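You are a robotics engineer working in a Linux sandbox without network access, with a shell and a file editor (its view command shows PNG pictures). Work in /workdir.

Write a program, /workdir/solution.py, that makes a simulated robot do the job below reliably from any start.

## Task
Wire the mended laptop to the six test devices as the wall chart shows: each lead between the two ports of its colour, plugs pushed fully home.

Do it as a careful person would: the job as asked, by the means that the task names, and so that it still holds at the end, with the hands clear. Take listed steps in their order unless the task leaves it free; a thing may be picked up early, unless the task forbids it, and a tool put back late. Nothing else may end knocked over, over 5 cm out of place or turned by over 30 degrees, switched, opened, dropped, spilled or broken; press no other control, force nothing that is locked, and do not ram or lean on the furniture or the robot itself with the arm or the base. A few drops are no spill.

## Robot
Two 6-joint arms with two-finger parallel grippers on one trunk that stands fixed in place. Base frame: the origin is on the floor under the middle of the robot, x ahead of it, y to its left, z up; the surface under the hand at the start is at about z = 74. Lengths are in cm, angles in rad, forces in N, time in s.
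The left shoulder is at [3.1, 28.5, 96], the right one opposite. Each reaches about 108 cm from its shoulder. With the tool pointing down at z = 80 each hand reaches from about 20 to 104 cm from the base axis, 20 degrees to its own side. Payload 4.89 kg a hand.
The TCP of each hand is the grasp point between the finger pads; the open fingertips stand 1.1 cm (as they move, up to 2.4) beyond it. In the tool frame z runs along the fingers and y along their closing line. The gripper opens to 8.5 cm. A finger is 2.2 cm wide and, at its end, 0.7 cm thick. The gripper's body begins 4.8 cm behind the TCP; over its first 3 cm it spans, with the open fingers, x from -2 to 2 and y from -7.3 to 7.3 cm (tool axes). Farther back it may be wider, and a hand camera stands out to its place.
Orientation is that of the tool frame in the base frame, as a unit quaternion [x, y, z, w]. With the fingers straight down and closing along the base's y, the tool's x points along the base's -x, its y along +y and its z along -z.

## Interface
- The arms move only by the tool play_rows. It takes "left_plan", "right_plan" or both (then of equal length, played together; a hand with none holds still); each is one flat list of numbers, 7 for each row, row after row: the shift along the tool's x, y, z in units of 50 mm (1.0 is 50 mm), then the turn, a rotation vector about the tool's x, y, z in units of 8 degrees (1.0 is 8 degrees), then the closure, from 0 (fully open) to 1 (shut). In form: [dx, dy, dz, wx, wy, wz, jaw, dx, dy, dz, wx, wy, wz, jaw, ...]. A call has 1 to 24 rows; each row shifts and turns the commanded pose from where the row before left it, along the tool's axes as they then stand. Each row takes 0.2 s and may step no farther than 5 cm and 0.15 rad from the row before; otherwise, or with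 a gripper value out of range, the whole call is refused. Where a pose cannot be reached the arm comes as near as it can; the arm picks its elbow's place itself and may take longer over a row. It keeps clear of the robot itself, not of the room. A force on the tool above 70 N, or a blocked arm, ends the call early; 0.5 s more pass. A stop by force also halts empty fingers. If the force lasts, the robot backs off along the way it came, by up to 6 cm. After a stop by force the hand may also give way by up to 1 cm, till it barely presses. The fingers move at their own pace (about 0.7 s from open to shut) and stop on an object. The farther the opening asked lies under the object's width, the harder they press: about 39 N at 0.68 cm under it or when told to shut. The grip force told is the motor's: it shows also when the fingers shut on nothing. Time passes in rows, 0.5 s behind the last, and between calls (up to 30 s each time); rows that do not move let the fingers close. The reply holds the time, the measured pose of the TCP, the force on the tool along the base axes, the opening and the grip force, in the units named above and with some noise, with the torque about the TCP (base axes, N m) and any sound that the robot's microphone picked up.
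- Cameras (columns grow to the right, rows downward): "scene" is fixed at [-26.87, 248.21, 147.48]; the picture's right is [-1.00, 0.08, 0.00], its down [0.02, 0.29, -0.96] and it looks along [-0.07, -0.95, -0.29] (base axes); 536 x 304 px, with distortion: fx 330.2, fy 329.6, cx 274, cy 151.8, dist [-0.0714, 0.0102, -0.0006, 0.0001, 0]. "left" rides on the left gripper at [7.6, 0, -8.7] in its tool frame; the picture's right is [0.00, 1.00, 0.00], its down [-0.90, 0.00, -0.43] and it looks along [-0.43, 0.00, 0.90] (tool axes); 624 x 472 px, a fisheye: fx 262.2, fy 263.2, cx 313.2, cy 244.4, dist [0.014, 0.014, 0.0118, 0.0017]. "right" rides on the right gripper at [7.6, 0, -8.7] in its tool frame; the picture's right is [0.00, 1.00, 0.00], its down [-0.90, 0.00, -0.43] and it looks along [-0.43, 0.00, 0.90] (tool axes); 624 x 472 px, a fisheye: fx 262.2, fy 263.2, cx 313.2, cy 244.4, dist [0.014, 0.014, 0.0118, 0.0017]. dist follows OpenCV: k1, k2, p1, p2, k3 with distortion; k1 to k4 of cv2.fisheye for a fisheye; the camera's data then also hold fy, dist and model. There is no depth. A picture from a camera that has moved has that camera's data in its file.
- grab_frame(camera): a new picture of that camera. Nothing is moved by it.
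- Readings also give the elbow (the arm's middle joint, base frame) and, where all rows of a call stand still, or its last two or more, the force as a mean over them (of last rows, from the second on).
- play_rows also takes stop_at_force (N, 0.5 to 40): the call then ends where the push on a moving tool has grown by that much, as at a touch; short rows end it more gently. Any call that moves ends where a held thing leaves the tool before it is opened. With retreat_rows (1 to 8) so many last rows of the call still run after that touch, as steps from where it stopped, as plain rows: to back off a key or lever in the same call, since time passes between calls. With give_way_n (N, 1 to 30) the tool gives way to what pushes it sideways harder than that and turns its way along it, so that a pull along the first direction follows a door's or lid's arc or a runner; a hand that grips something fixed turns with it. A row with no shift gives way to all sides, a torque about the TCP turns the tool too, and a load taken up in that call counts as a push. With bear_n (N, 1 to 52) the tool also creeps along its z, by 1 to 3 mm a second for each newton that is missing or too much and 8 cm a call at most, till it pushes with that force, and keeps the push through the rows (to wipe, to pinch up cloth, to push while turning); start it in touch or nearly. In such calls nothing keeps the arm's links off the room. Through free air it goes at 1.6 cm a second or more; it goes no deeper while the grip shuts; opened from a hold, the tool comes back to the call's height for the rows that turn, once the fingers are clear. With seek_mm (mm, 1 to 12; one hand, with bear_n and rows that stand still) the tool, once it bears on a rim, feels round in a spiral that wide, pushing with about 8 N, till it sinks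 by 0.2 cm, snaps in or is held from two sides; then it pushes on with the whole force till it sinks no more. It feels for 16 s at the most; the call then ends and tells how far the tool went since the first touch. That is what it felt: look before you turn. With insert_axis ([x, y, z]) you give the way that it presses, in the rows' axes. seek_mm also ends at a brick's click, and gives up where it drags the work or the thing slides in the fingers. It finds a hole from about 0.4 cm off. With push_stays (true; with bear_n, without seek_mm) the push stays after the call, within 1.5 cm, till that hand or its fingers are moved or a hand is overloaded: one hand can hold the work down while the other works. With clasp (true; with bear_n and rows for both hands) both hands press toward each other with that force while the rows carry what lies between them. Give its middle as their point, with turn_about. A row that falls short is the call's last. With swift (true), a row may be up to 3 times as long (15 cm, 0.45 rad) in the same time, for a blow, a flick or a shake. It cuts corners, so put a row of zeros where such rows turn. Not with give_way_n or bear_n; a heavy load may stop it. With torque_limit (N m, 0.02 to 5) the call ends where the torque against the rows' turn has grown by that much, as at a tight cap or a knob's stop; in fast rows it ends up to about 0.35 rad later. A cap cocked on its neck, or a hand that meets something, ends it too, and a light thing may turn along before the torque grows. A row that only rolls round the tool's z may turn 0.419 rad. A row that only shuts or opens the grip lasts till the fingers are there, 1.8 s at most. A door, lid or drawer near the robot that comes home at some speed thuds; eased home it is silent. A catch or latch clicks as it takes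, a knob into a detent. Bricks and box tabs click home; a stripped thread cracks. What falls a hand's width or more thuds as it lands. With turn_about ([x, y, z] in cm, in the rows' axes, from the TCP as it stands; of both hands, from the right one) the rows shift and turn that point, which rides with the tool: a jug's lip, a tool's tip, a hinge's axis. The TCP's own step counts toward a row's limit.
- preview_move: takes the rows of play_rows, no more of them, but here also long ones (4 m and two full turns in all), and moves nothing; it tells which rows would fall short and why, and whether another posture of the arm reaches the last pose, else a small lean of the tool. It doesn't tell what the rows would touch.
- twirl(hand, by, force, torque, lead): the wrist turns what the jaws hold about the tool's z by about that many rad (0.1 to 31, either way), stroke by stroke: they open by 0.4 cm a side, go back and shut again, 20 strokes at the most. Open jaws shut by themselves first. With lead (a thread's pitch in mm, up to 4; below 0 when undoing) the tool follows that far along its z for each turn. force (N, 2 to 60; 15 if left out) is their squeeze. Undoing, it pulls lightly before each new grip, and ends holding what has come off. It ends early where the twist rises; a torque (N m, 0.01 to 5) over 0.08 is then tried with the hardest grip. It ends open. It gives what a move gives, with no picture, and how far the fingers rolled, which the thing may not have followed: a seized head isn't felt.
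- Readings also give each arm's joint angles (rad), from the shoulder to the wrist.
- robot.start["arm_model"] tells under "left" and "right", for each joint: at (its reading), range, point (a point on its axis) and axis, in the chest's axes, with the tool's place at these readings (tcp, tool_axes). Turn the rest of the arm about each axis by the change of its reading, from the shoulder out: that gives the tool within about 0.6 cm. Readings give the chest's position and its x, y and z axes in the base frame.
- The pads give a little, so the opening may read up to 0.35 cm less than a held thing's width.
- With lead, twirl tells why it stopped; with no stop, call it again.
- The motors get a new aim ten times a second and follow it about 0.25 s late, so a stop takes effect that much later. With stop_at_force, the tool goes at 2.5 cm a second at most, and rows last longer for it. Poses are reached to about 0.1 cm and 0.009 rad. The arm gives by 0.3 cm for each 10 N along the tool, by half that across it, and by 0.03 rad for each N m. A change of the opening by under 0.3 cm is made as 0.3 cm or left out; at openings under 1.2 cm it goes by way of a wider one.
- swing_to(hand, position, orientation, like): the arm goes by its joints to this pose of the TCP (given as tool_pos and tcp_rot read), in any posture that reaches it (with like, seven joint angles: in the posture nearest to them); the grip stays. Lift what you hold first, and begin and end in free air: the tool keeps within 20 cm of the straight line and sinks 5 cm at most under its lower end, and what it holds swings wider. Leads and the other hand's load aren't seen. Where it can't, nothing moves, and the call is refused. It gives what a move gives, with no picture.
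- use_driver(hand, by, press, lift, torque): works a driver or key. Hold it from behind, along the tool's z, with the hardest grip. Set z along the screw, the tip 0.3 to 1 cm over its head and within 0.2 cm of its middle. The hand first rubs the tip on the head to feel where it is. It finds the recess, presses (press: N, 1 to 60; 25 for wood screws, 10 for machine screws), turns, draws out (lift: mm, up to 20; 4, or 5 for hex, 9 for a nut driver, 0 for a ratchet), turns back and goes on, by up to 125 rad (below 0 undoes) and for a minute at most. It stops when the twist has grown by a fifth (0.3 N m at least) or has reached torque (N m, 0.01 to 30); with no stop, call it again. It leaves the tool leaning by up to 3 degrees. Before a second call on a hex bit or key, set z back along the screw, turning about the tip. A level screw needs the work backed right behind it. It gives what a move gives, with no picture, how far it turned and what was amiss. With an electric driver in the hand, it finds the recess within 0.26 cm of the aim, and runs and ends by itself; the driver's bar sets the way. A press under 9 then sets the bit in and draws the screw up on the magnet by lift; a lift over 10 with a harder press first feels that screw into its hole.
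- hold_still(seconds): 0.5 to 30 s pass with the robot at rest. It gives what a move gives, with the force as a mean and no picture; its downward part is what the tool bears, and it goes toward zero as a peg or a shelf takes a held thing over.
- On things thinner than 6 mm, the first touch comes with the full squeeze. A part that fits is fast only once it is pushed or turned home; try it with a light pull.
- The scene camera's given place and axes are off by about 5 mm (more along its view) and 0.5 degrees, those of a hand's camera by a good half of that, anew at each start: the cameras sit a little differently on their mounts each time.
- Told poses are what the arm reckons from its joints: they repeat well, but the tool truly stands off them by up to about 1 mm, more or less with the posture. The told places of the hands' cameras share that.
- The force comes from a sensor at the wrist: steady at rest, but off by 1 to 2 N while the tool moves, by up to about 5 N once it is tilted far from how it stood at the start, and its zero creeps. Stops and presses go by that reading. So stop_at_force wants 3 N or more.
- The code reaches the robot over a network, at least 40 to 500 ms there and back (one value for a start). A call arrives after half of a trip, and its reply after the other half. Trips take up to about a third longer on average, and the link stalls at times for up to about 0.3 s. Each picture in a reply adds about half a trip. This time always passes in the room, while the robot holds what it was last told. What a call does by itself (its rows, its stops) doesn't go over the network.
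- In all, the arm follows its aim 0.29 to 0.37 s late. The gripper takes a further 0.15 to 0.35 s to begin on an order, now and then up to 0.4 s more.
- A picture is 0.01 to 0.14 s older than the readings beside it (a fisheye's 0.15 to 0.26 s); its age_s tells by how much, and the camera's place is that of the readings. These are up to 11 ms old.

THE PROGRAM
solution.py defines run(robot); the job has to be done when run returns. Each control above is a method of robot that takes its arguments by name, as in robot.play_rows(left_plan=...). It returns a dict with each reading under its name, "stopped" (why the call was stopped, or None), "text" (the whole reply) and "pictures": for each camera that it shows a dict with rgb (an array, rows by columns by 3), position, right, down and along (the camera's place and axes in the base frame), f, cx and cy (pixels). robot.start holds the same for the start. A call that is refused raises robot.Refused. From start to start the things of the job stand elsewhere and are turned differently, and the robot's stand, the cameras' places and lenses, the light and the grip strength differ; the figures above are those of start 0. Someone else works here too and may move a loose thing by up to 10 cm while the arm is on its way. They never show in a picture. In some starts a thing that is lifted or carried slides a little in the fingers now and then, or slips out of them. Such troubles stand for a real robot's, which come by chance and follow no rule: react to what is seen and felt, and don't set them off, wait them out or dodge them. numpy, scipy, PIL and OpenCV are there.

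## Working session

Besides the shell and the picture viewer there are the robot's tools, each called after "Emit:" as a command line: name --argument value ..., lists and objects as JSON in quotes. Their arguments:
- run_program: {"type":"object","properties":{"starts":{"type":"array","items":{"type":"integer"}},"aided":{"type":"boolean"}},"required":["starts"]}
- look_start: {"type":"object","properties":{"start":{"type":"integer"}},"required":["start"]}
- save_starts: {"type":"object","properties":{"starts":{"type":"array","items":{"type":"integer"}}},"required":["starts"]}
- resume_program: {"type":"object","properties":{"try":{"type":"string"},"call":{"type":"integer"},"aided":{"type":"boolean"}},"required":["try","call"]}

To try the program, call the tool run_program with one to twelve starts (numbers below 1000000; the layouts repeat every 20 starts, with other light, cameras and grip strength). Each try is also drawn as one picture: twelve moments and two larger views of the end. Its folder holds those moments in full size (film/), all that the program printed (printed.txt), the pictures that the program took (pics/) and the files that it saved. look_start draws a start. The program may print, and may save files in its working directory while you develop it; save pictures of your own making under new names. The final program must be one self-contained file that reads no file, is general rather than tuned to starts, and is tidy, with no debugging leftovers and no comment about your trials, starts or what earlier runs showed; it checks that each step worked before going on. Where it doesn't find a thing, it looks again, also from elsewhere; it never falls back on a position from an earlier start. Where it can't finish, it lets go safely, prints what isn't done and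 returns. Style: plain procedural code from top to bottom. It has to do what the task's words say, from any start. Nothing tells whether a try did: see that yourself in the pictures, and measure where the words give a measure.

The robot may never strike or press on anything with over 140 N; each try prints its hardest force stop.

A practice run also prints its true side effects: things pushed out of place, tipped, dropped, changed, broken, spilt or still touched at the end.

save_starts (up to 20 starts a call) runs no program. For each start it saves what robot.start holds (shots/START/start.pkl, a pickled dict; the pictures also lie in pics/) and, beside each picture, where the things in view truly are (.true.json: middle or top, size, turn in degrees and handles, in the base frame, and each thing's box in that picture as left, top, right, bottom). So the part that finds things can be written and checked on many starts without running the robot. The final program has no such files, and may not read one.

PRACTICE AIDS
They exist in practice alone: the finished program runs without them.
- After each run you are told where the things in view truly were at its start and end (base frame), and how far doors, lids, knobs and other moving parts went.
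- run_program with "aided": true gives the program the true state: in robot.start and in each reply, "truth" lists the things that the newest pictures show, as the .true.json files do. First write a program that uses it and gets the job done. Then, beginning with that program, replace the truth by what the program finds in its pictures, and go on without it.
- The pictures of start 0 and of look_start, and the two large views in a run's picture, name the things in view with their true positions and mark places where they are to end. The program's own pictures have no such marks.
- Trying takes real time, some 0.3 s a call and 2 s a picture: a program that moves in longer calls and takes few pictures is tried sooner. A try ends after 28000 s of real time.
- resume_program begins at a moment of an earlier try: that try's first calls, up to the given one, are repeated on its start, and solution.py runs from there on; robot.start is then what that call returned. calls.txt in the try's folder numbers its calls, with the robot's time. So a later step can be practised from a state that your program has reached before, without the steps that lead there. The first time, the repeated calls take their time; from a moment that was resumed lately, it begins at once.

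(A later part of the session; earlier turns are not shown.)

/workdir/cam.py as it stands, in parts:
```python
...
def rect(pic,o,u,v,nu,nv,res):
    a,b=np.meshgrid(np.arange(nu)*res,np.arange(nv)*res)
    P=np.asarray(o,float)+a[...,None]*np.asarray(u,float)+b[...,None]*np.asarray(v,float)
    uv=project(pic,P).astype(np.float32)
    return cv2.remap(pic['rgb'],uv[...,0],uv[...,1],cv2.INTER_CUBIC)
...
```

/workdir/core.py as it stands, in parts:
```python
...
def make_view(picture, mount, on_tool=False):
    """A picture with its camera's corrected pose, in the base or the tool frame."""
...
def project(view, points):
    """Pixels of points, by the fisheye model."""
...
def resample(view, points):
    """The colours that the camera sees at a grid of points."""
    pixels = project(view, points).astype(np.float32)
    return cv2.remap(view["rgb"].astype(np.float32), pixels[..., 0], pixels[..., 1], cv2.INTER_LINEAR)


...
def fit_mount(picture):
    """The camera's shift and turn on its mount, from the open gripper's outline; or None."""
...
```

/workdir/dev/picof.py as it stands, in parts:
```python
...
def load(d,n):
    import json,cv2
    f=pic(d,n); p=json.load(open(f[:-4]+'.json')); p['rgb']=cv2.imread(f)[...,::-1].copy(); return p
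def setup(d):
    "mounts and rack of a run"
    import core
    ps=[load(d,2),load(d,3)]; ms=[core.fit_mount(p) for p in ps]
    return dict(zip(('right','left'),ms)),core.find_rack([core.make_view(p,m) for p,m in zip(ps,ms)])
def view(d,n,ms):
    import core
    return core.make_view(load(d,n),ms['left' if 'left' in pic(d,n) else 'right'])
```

```bash
cd /workdir && cat dev/picof.py dev/draw.py mont.py
```

```text
import sys,glob,re
def pic(d,n):
    "file of the picture taken by call n"
    calls=[int(m[1]) for l in open(d+'/log.txt') for m in [re.match(r'\s+#(\d+) pic',l)] if m]
    fs=sorted([f for f in glob.glob(d+'/pics/*.png') if '/000_' not in f],key=lambda f:int(f.split('/')[-1].split('_')[0]))
    return fs[calls.index(n)]
if __name__=='__main__':
    d=None; out=[]
    for a in sys.argv[1:]:
        if a.isdigit(): out.append(pic(d,int(a)))
        else: d=a
    print(' '.join(out))
def load(d,n):
    import json,cv2
    f=pic(d,n); p=json.load(open(f[:-4]+'.json')); p['rgb']=cv2.imread(f)[...,::-1].copy(); return p
def setup(d):
    "mounts and rack of a run"
    import core
    ps=[load(d,2),load(d,3)]; ms=[core.fit_mount(p) for p in ps]
    return dict(zip(('right','left'),ms)),core.find_rack([core.make_view(p,m) for p,m in zip(ps,ms)])
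def view(d,n,ms):
    import core
    return core.make_view(load(d,n),ms['left' if 'left' in pic(d,n) else 'right'])
PAINT={'yellow':(0,220,255),'red':(0,0,255),'purple':(200,0,160),'blue':(255,80,0),'green':(0,200,0),'white':(255,255,255)}
def draw_scan(sc,rack,plugs,k=2):
    im=np.clip(sum(sc['maps'][c][...,None]*np.array(PAINT[c]) for c in PAINT)+40*sc['seen'][...,None],0,255).astype(np.uint8)
    im=cv2.resize(im,None,fx=k,fy=k)
    px=lambda p:np.int32(np.round((np.asarray(p)[...,:2]-sc['corner'])/GRAIN*k+(k-1)/2))
    for p in plugs:
        L,w,_=BODY[p['colour']]; ok=is_free(sc,rack,p); col=(0,255,0) if ok else (0,128,255)
        for sgn in (-1,1):
            a,b=sgn*(w/2+.35),sgn*(w/2+PLAY+FINGER_THICK+.2)
            cv2.polylines(im,[px(lay_out([[-1.3,a],[1.3,a],[1.3,b],[-1.3,b]],grip_place(p),p['heading']))],True,col,1)
        cv2.polylines(im,[px(trace_cable(sc,p))],False,(255,255,0),1)
    return np.ascontiguousarray(np.rot90(im[::-1],1))
import sys,cv2,numpy as np
out=sys.argv[1]; cols=int(sys.argv[2]); sc=float(sys.argv[3]); fs=sys.argv[4:]
crop=None
if fs[0].startswith('crop='): crop=[int(v) for v in fs[0][5:].split(',')]; fs=fs[1:]
ims=[]
for f in fs:
    im=cv2.imread(f)
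    if crop: im=im[crop[1]:crop[3],crop[0]:crop[2]]
    im=cv2.resize(im,None,fx=sc,fy=sc,interpolation=cv2.INTER_CUBIC if sc>1 else cv2.INTER_AREA)
    cv2.putText(im,f.split('/')[-1][:-4],(4,14),0,0.5,(0,255,255),1)
    ims.append(im)
H=max(i.shape[0] for i in ims);W=max(i.shape[1] for i in ims)
ims=[cv2.copyMakeBorder(i,0,H-i.shape[0],0,W-i.shape[1],0) for i in ims]
while len(ims)%cols: ims.append(np.zeros_like(ims[0]))
cv2.imwrite(out,np.vstack([np.hstack(ims[i:i+cols]) for i in range(0,len(ims),cols)]))
```

```bash
cd /workdir && cat > dev/rect.py <<'PY'
"rect.py [size] RUNDIR callno... [RUNDIR callno...] -> v/m.png: bench seen from above, rack at the top, round the camera foot"
import sys; sys.path[:0]=['.','dev']
import numpy as np,cv2,core,picof
a=sys.argv[1:]; half=float(a.pop(0)) if a[0].replace('.','').isdigit() else 20
tiles=[]
for x in a:
    if not x.isdigit(): d=x; ms,rack=picof.setup(d); continue
    v=picof.view(d,int(x),ms); g=2*half/420
    cx=min(v['at'][0],rack['origin'][0]+2-half)
    X,Y=np.meshgrid(cx+half-np.arange(420)*g,v['at'][1]+half-np.arange(420)*g,indexing='ij')
    im=core.resample(v,np.stack([X,Y,0*X+74.5],-1))[...,::-1].astype(np.uint8).copy()
    cv2.putText(im,f'{d[5:]} #{x} y{v["at"][1]-rack["origin"][1]:.0f}',(4,412),0,.45,(0,0,0),1); tiles.append(im)
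c=min(len(tiles),3 if len(tiles) in (5,6,9) else 4)
while len(tiles)%c: tiles.append(0*tiles[0])
cv2.imwrite('v/m.png',np.vstack([np.hstack(tiles[i:i+c]) for i in range(0,len(tiles),c)]))
PY
python dev/rect.py 17 runs/015_start6 214 225 runs/015_start11 182 runs/015_start15 260 runs/015_start17 215 224 runs/015_start18 243 252
```

```text
(no output)
```

View /workdir/v/m.png

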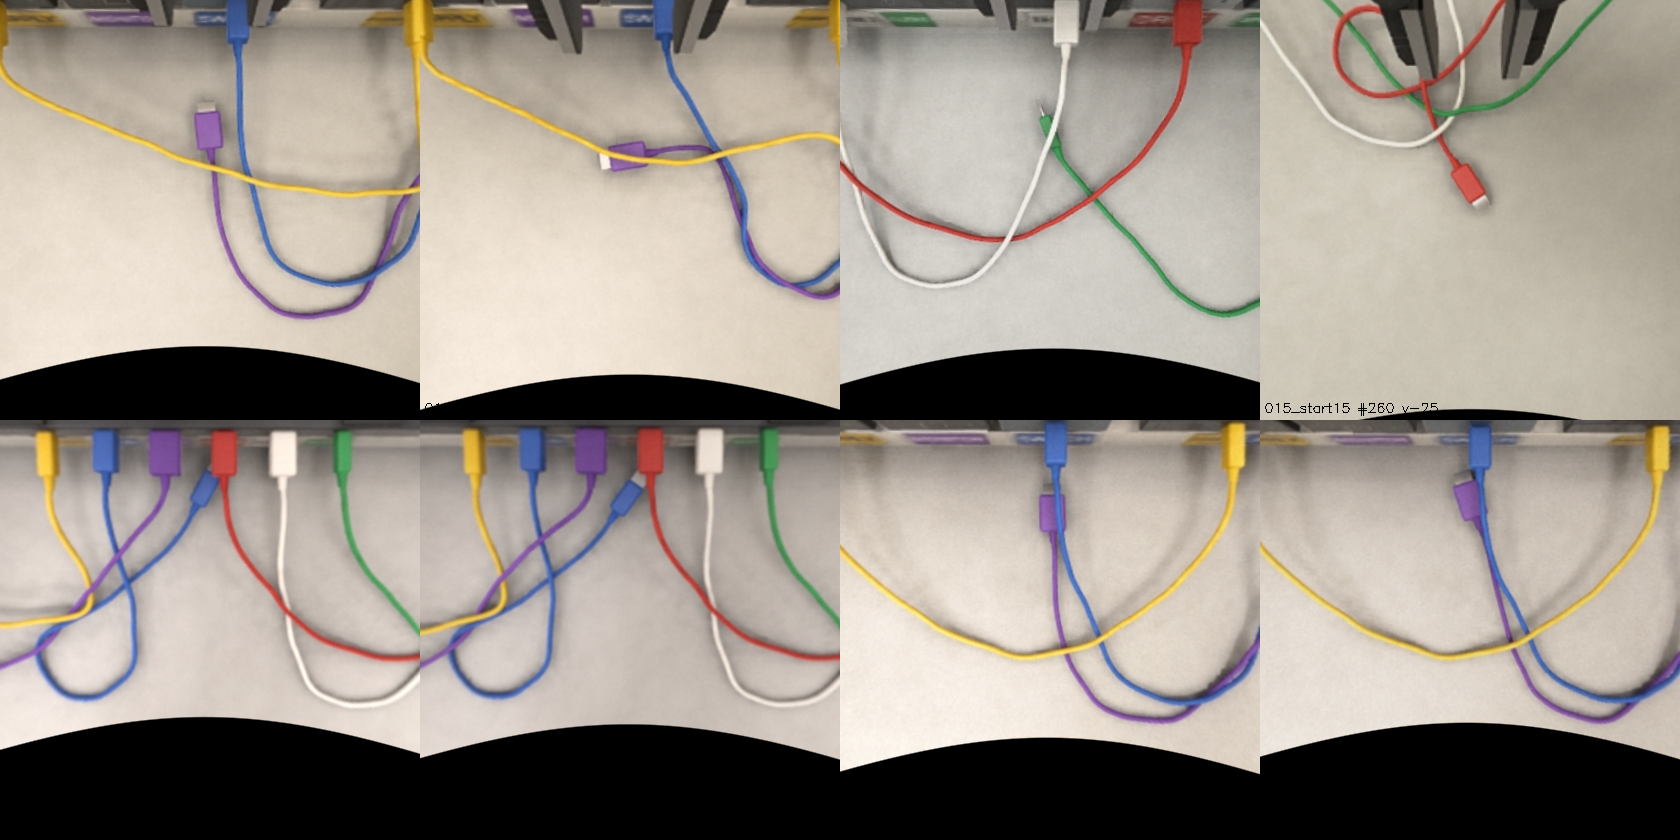

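```bash
cd /workdir && python dev/rect.py 16 runs/015_start13 184 195 206 217 228 398 409 450
```

```text
(no output)
```

View /workdir/v/m.png

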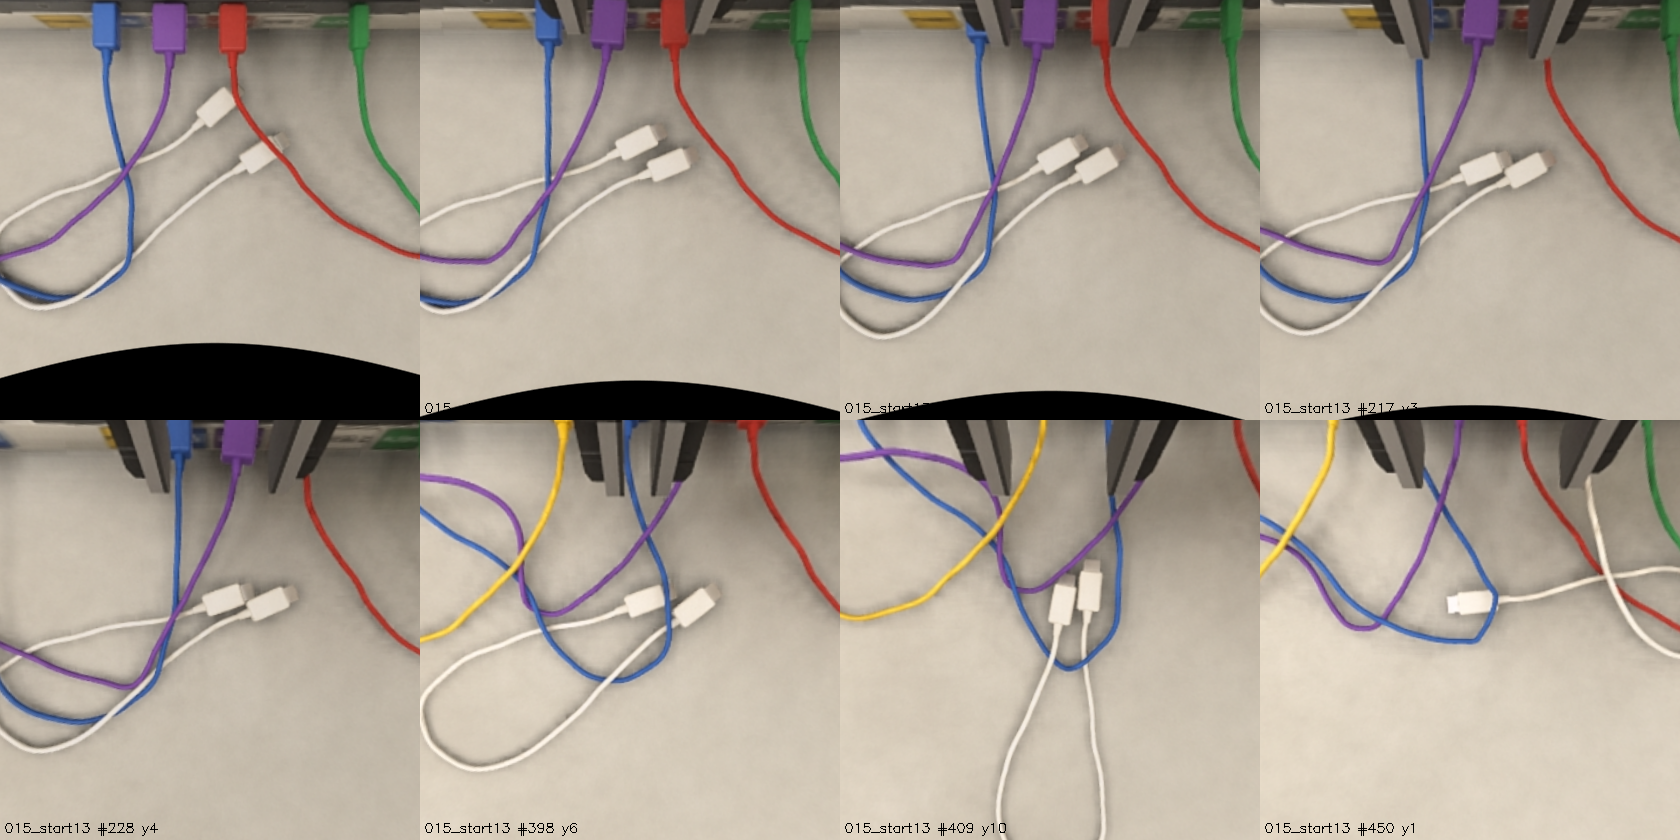

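```bash
cd /workdir && grep -n "70 N\|90\b.*N\|blocked\|force on the tool" runs/015_start13/log.txt | cut -c1-260 | head; awk '/#184 /,/#206 /' runs/015_start13/log.txt | cut -c1-170; python - <<'PY'
import pickle
s=pickle.load(open('/workdir/shots/0/start.pkl','rb'))
m=s['arm_model']['left']
print(m.keys() if isinstance(m,dict) else type(m))
print(m)
PY
```

```text
743:  #447 t=859.6 r n=11  p=[60.31 -0.07 87.91] F=[ 16.7  23.6 -17.9] T=[ 0.77 -0.12  0.47] gap=4.84 stopped in row 4 (right hand): the force on the tool passed its limit at 90 N (the readings are from after the stop)
  #184 pic right
< look_closely plug(white,[67.12 -0.07],-47,fit=0.89,free=False,under=,to=-6.0)
> pull_free [right, plug(white,[67.12 -0.07],-47,fit=0.89,free=False,under=,to=-6.0), 0]
< find_pinch [[60.83 10.98], -77.10]
< plan_pull [[-6.    0.04], 20.38]
  #185 t=367.0 r n=14  p=[60.87 11.01 78.26] F=[-0.5 -0.6  0.4] T=[ 0.07 -0.07  0.04] gap=1.28 
  #186 t=368.3 r n=3 {'stop_at_force': 5} p=[60.83 10.9  76.91] F=[-0.1  0.   0.8] T=[-0.01 -0.02  0.04] gap=1.28 
  #187 t=370.5 r n=9 {'stop_at_force': 3.5} p=[60.84 10.99 76.42] F=[-0.5 -0.2  0.7] T=[ 0.03 -0.07  0.04] gap=1.28 stopped in row 8 (right hand): FORCE
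< come_down 0.06
  #188 t=372.0 r n=2  p=[60.84 10.99 76.44] F=[-0.4  0.   1. ] T=[ 0.   -0.06  0.04] gap=0.36 
  #189 t=375.4 r n=4 {'stop_at_force': 7} p=[55.71 11.03 77.22] F=[ 2.9 -1.   0.8] T=[ 0.04 -0.22  0.06] gap=0.32 stopped in row 4 (right hand): FORCE
  #190 t=377.2 r n=2  p=[55.78 10.99 77.13] F=[ 4.6 -1.4  1.5] T=[-0.03 -0.1   0.1 ] gap=3.88 
  #191 t=378.9 r n=5  p=[56.02 10.91 84.85] F=[11.2 -3.3 -4.5] T=[ 0.04 -0.2   0.17] gap=3.8 
< pull_free None
  #192 t=381.6 r n=10  p=[ 71.33 -13.92  98.35] F=[-1.2  0.3  0.2] T=[-0.06 -0.17  0.04] gap=3.72 
  #193 pic right
  efforts white[-11  -2]>-22:704 white[-9  1]>-6:412
  #194 t=384.0 r n=7  p=[68.67  1.58 88.4 ] F=[-0.5 -0.1  0.4] T=[-0.01 -0.08  0.02] gap=3.72 
  #195 pic right
< look_closely plug(white,[64.43  1.32],-62,fit=0.92,free=False,under=,to=-6.0)
> pull_free [right, plug(white,[64.43  1.32],-62,fit=0.92,free=False,under=,to=-6.0), 0]
< find_pinch [[60.97 10.51], -68.10]
< plan_pull [[-16.85  -6.34], 71.81]
  #196 t=387.5 r n=13  p=[60.98 10.54 78.22] F=[-1.  -0.5  0.3] T=[ 0.06 -0.12  0.04] gap=1.32 
  #197 t=388.8 r n=3 {'stop_at_force': 5} p=[61.   10.41 76.97] F=[-0.3  0.5  0.2] T=[-0.07 -0.04  0.03] gap=1.32 
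  #198 t=391.3 r n=10 {'stop_at_force': 3.5} p=[60.99 10.54 76.43] F=[-0.8  0.   1.1] T=[-0.01 -0.12  0.03] gap=1.32 stopped in row 10 (right hand): FORCE
< come_down 0.07
  #199 t=392.9 r n=2  p=[60.98 10.54 76.42] F=[-0.7  0.1  0.3] T=[-0.01 -0.08  0.03] gap=0.36 
  #200 t=396.2 r n=10 {'stop_at_force': 7} p=[56.42  8.74 77.2 ] F=[2.9 0.2 0.7] T=[ 0.02 -0.11  0.05] gap=0.32 stopped in row 5 (right hand): FORCE
  #201 t=397.9 r n=2  p=[56.54  8.81 77.28] F=[5.2 0.7 0.8] T=[ 0.04 -0.12  0.09] gap=3.92 
  #202 t=399.6 r n=5  p=[56.3   8.76 85.14] F=[-0.3 -0.2 -0.5] T=[ 0.02 -0.04  0.02] gap=3.72 
< pull_free None
  #203 t=402.2 r n=9  p=[ 71.54 -14.06  98.4 ] F=[-0.6  1.1 -0.2] T=[-0.17 -0.08  0.06] gap=3.72 
  #204 pic right
  efforts white[-11  -2]>-22:702 white[-10   1]>-6:413
  #205 t=404.5 r n=7  p=[67.76  2.15 88.28] F=[-0.7  0.1  0.5] T=[-0.03 -0.1   0.04] gap=3.72 
  #206 pic right
dict_keys(['at', 'range', 'point', 'axis', 'slides', 'tcp', 'tool_axes'])
{'at': [0.21537, 0.24417, 0.0, 1.59663, 1.84097, 1.57027, 0.2152], 'range': [[-2.96706, 2.96706], [-1.65806, 1.95477], [0.0, 0.0], [0.03491, 2.86234], [-1.15192, 4.76475], [-2.96706, 2.96706], [-3.05433, 3.05433]], 'point': [[6.0, 42.0, 0.0], [3.05, 28.52, 0.0], [3.05, 28.52, 0.0], [15.89, 39.12, 41.24], [52.79, 31.05, 30.79], [50.08, 18.64, 30.79], [59.85, 16.5, 20.79]], 'axis': [[0.0, 0.0, -1.0], [0.2137, 0.9769, 0.0], [0.0, 0.0, 0.0], [0.2137, 0.9769, 0.0], [-0.2137, -0.9769, 0.0], [0.9769, -0.2137, 0.0003], [-0.0002, 0.0005, 1.0]], 'slides': [False, False, False, False, False, False, False], 'tcp': [59.85, 16.49, 6.59], 'tool_axes': [[-1.0, 0.0001, -0.0002], [0.0001, 1.0, -0.0005], [0.0002, -0.0005, -1.0]]}
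```

```bash
cd /workdir && cat > dev/layouts.py <<'PY'
import sys,pickle; sys.path[:0]=['.','dev']
import numpy as np,cv2,core,json,glob
tiles=[]
for n in map(int,sys.argv[1:]):
    s=pickle.load(open(f'shots/{n}/start.pkl','rb'))
    g=0.135
    X,Y=np.meshgrid(82-np.arange(400)*g,50-np.arange(800)*g,indexing='ij'); P=np.stack([X,Y,0*X+74.3],-1)
    ims=[];ws=[]
    for c in ('left','right'):
        p=s['pictures'][c]; m=core.fit_mount(p); v=core.make_view(p,m if m is not None else np.zeros(7))
        im=core.resample(v,P); px=core.project(v,P)
        ok=(np.linalg.norm(px-v['centre'],axis=-1)<298)&(px[...,1]>1)&(im.mean(-1)>45)
        ims.append(im); ws.append(ok*(1000-np.linalg.norm(P-v['at'],axis=-1)-100*(px[...,1]>262)))
    im=np.where((ws[0]>ws[1])[...,None],*ims)[...,::-1].astype(np.uint8).copy()
    cv2.putText(im,str(n),(4,392),0,.8,(0,0,255),2); tiles.append(im)
cv2.imwrite('v/m.png',np.vstack([np.hstack(tiles[i:i+2]) for i in range(0,len(tiles),2)]))
PY
python dev/layouts.py 0 1 2 3 4 5
```

```text
(no output)
```

View /workdir/v/m.png

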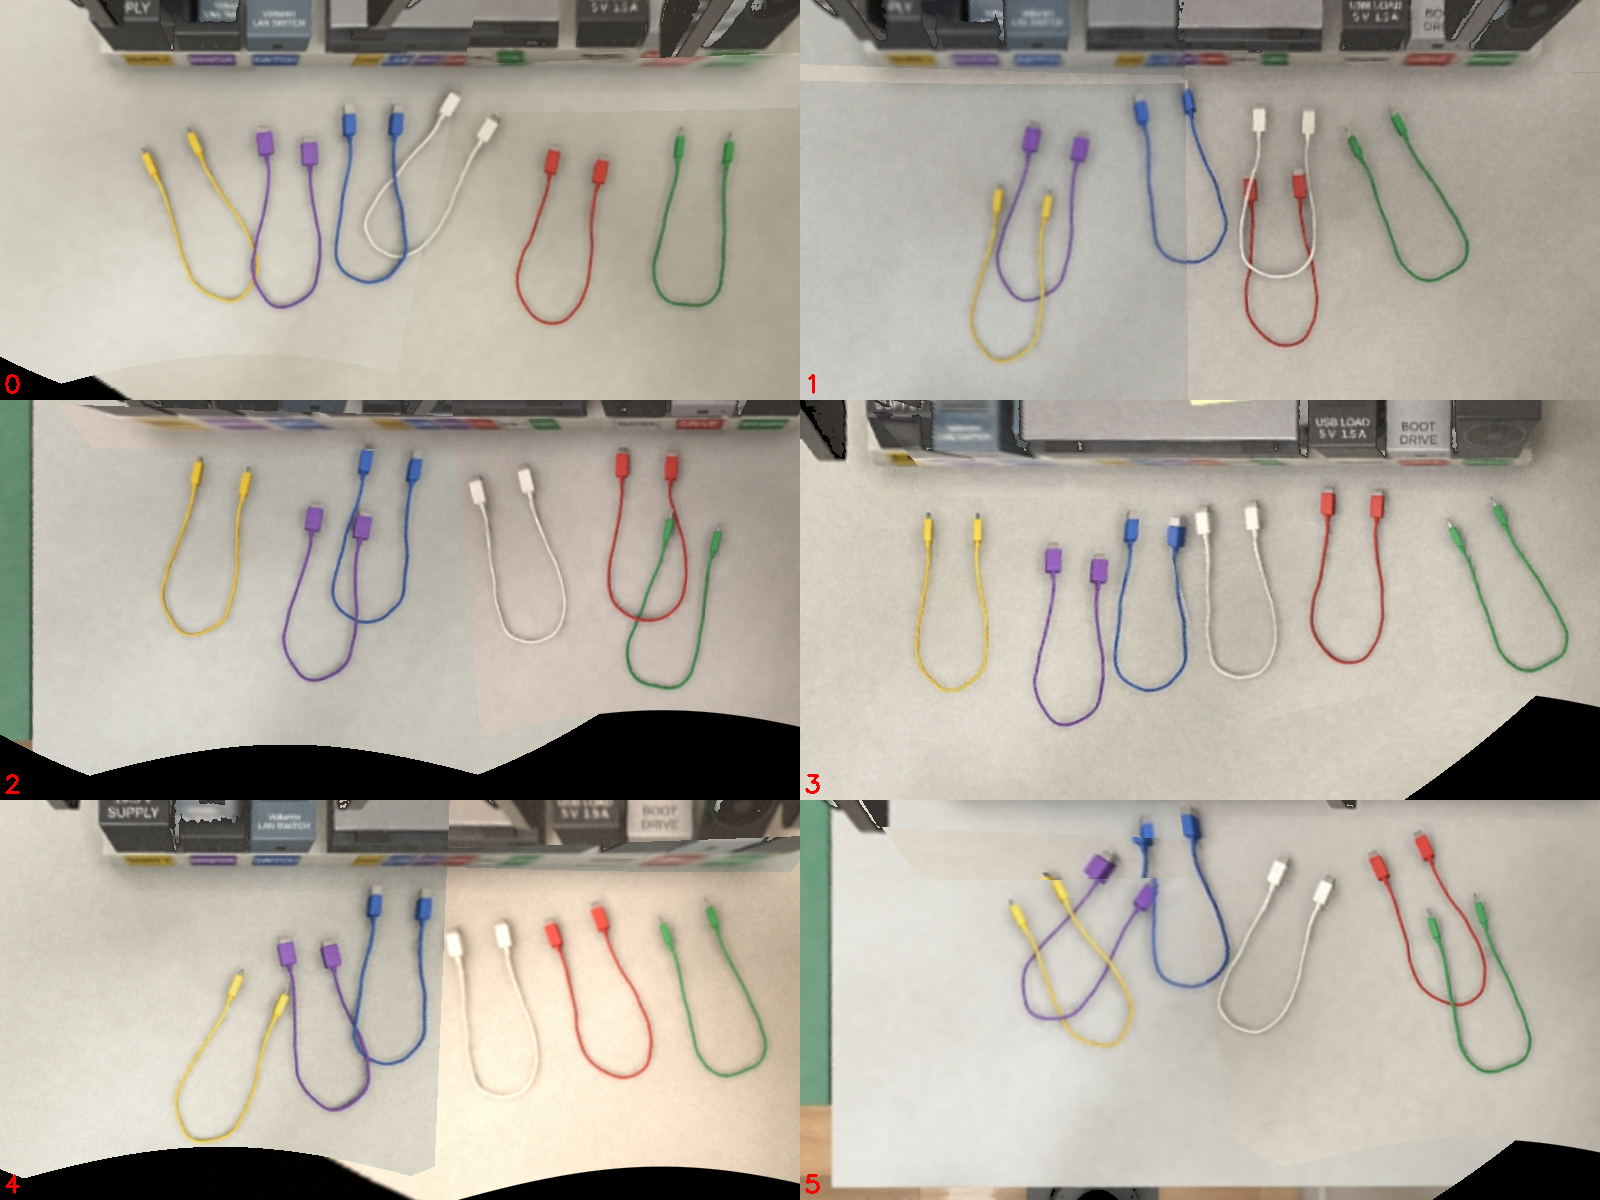

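```bash
cd /workdir && python dev/layouts.py 6 7 8 9 10 11 12 13 && cp v/m.png v/m1.png && python dev/layouts.py 14 15 16 17 18 19 && cp v/m.png v/m2.png
```

```text
(no output)
```

View /workdir/v/m1.png

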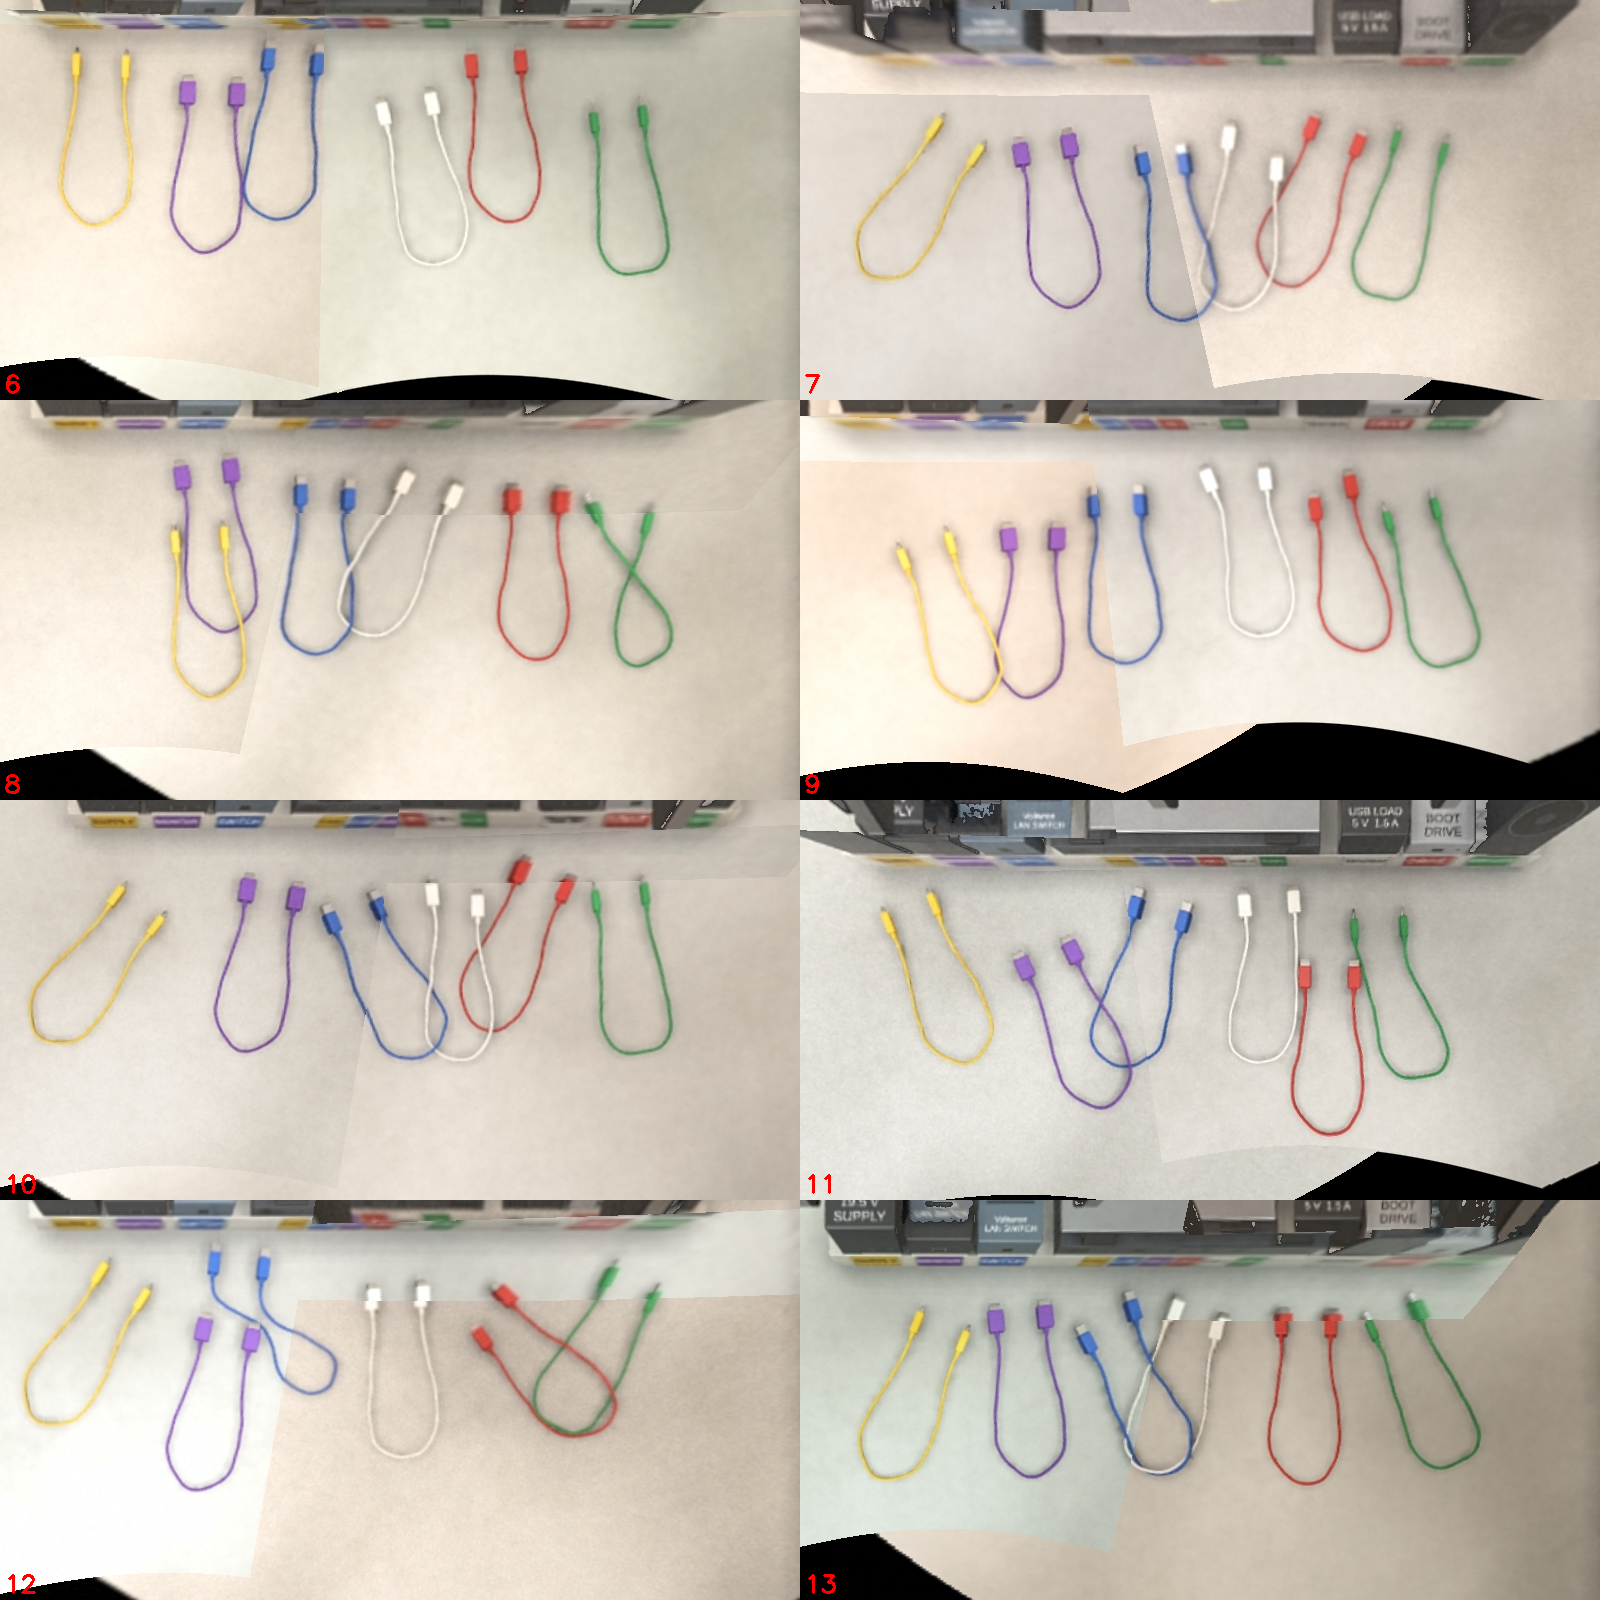

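View /workdir/v/m2.png

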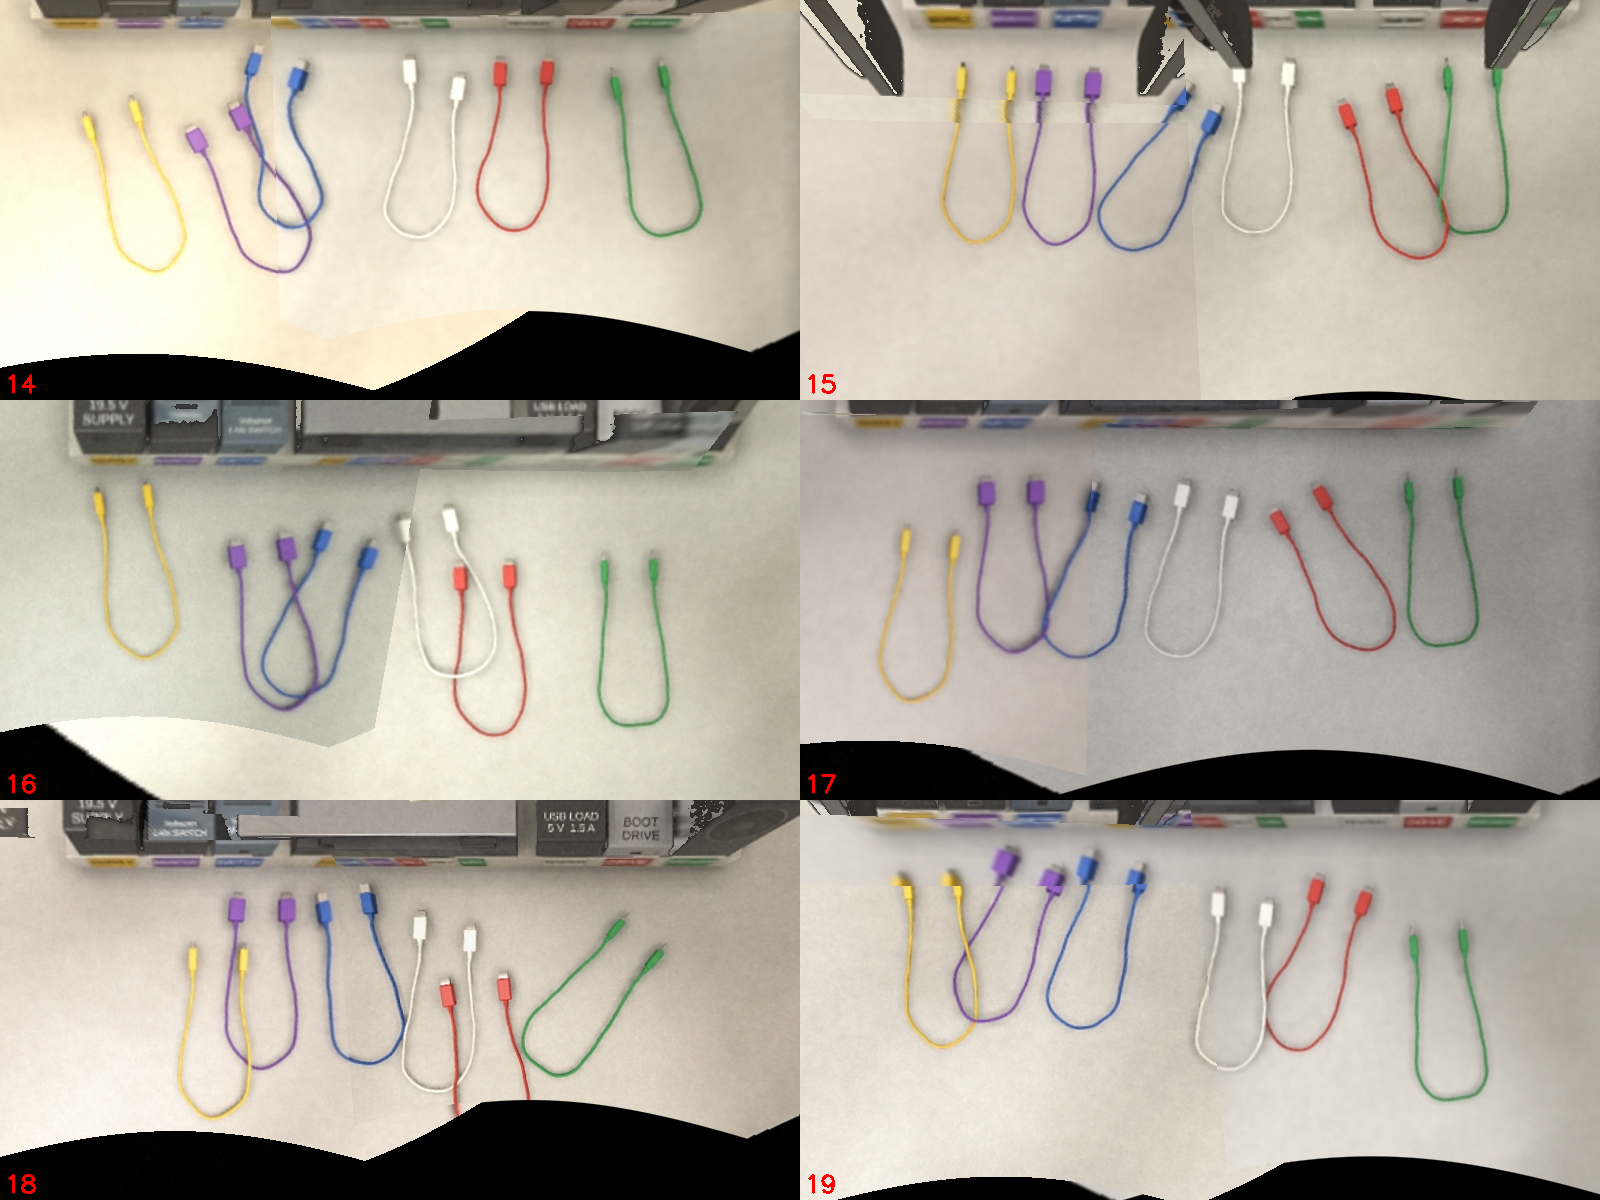

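```bash
cd /workdir
awk '/#436 /,/#452 /' runs/015_start13/log.txt | cut -c1-200; python dev/rect.py 16 runs/015_start13 431 449 runs/015_start19 264 275 286 297 308 319
```

```text
  #436 t=830.1 r n=9  p=[59.86  9.13 88.19] F=[-0.1 -0.8  0. ] T=[0.12 0.   0.  ] gap=2.6 
  #437 pic right
< look_closely plug(white,[55.65  8.85],93,fit=0.89,free=True,under=,to=-22.0)
> grip_plug [right, plug(white,[55.65  8.85],93,fit=0.89,free=True,under=,to=-22.0)]
  #438 t=834.2 r n=16  p=[55.8   8.07 78.47] F=[-0.3 -0.4  0.2] T=[ 0.06 -0.04  0.01] gap=2.6 
  #439 t=835.5 r n=3 {'stop_at_force': 5} p=[55.67  8.1  77.09] F=[-0.5 -0.3  0.4] T=[ 0.03 -0.08  0.  ] gap=2.6 
  #440 t=837.6 r n=9 {'stop_at_force': 3.5} p=[55.63  8.11 76.54] F=[-0.3 -0.7  0.5] T=[0.12 0.   0.  ] gap=2.6 stopped in row 8 (right hand): FORCE
< come_down 0.00
  #441 t=839.1 r n=2  p=[55.62  8.1  76.58] F=[-0.7 -0.5  0.9] T=[ 0.09 -0.04  0.01] gap=1.68 
< grip_plug held(white,tip=[-2.63  0.    2.69],up=0.00,pitch=0.0)
  #442 t=845.3 r n=23 {'stop_at_force': 8} p=[57.84  0.67 81.7 ] F=[ 3.8  2.4 -1. ] T=[ 0.3  -0.11  0.06] gap=1.68 stopped in row 9 (right hand): FORCE
< carry False
> put_down [right, plug(white,[55.65  8.85],93,fit=0.89,free=True,under=,to=-22.0)]
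< bare_spot [ 64.25 -21.  ]
  #443 t=846.9 r n=13 {'stop_at_force': 10} p=[58.28  0.01 81.98] F=[ 5.2  4.5 -1.3] T=[ 0.35 -0.17  0.11] gap=1.68 stopped in row 2 (right hand): FORCE
  #444 t=849.7 r n=14 {'stop_at_force': 5} p=[58.4   0.09 78.96] F=[2.5 2.8 0.7] T=[ 0.28 -0.13  0.02] gap=1.68 stopped in row 11 (right hand): FORCE
< put_down None
  #445 t=856.6 r n=2  p=[58.49  0.15 78.99] F=[1.4 1.9 0. ] T=[ 0.19 -0.13  0.02] gap=5.2 
  #446 t=858.3 r n=5  p=[58.44  0.27 86.31] F=[ 23.9  28.1 -16.3] T=[ 0.81 -0.27  0.46] gap=4.8 
  #447 t=859.6 r n=11  p=[60.31 -0.07 87.91] F=[ 16.7  23.6 -17.9] T=[ 0.77 -0.12  0.47] gap=4.84 stopped in row 4 (right hand): the force on the tool passed its limit at 90 N (the readings are from a
  #448 pic right
  efforts white[-15   1]>-22:26
  #449 t=862.7 r n=11  p=[62.6   1.58 88.93] F=[-0.3 -0.6  0.3] T=[ 0.09 -0.02  0.01] gap=4.96 
  #450 pic right
< look_closely plug(white,[58.39  2.23],95,fit=0.79,free=False,under=,to=-22.0)
> pull_free [right, plug(white,[58.39  2.23],95,fit=0.79,free=False,under=,to=-22.0), 2]
< find_pinch [[58.84 -2.64], -78.75]
< plan_pull [[-9.08  4.19], -94.69]
  #451 t=866.5 r n=14  p=[58.77 -2.61 78.24] F=[-0.4 -0.5  0.4] T=[ 0.07 -0.05  0.03] gap=1.28 
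  #452 t=867.8 r n=3 {'stop_at_force': 5} p=[58.81 -2.69 76.87] F=[ 0.3 -0.4  0.4] T=[0.07 0.06 0.03] gap=1.28 Traceback (most recent call last):
  File "/workdir/dev/rect.py", line 8, in <module>
    v=picof.view(d,int(x),ms); g=2*half/420
  File "/workdir/dev/picof.py", line 23, in view
    return core.make_view(load(d,n),ms['left' if 'left' in pic(d,n) else 'right'])
                          ~~~~^^^^^
  File "/workdir/dev/picof.py", line 15, in load
    f=pic(d,n); p=json.load(open(f[:-4]+'.json')); p['rgb']=cv2.imread(f)[...,::-1].copy(); return p
  File "/workdir/dev/picof.py", line 6, in pic
    return fs[calls.index(n)]
              ~~~~~~~~~~~^^^
ValueError: 431 is not in list
```

View /workdir/v/m.png

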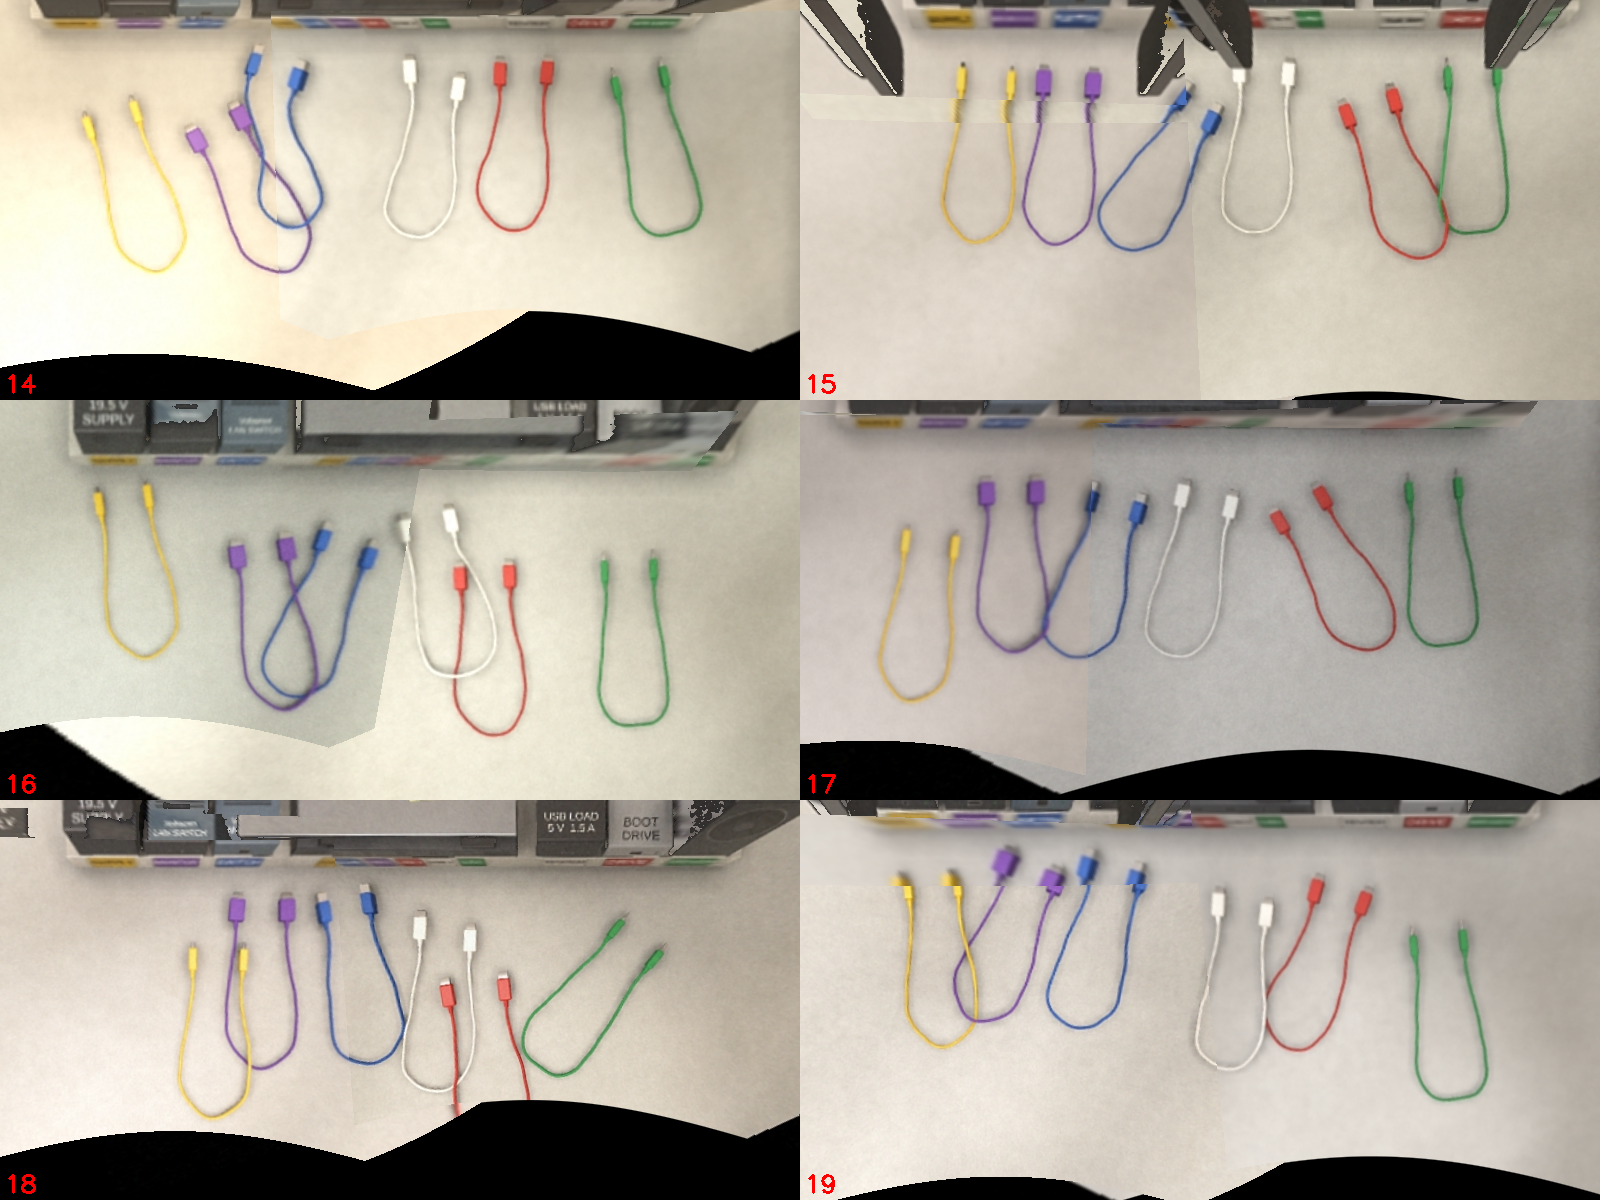

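```bash
cd /workdir && python dev/rect.py 16 runs/015_start19 264 275 286 297 308 319 && python mont.py v/m2.png 2 1 $(python dev/picof.py runs/015_start13 437 448) && python -c "
import cv2,numpy as np
a=cv2.imread('v/m.png');b=cv2.imread('v/m2.png');b=cv2.resize(b,(a.shape[1],b.shape[0]*a.shape[1]//b.shape[1]));cv2.imwrite('v/m3.png',np.vstack([a,b]))"
```

```text
(no output)
```

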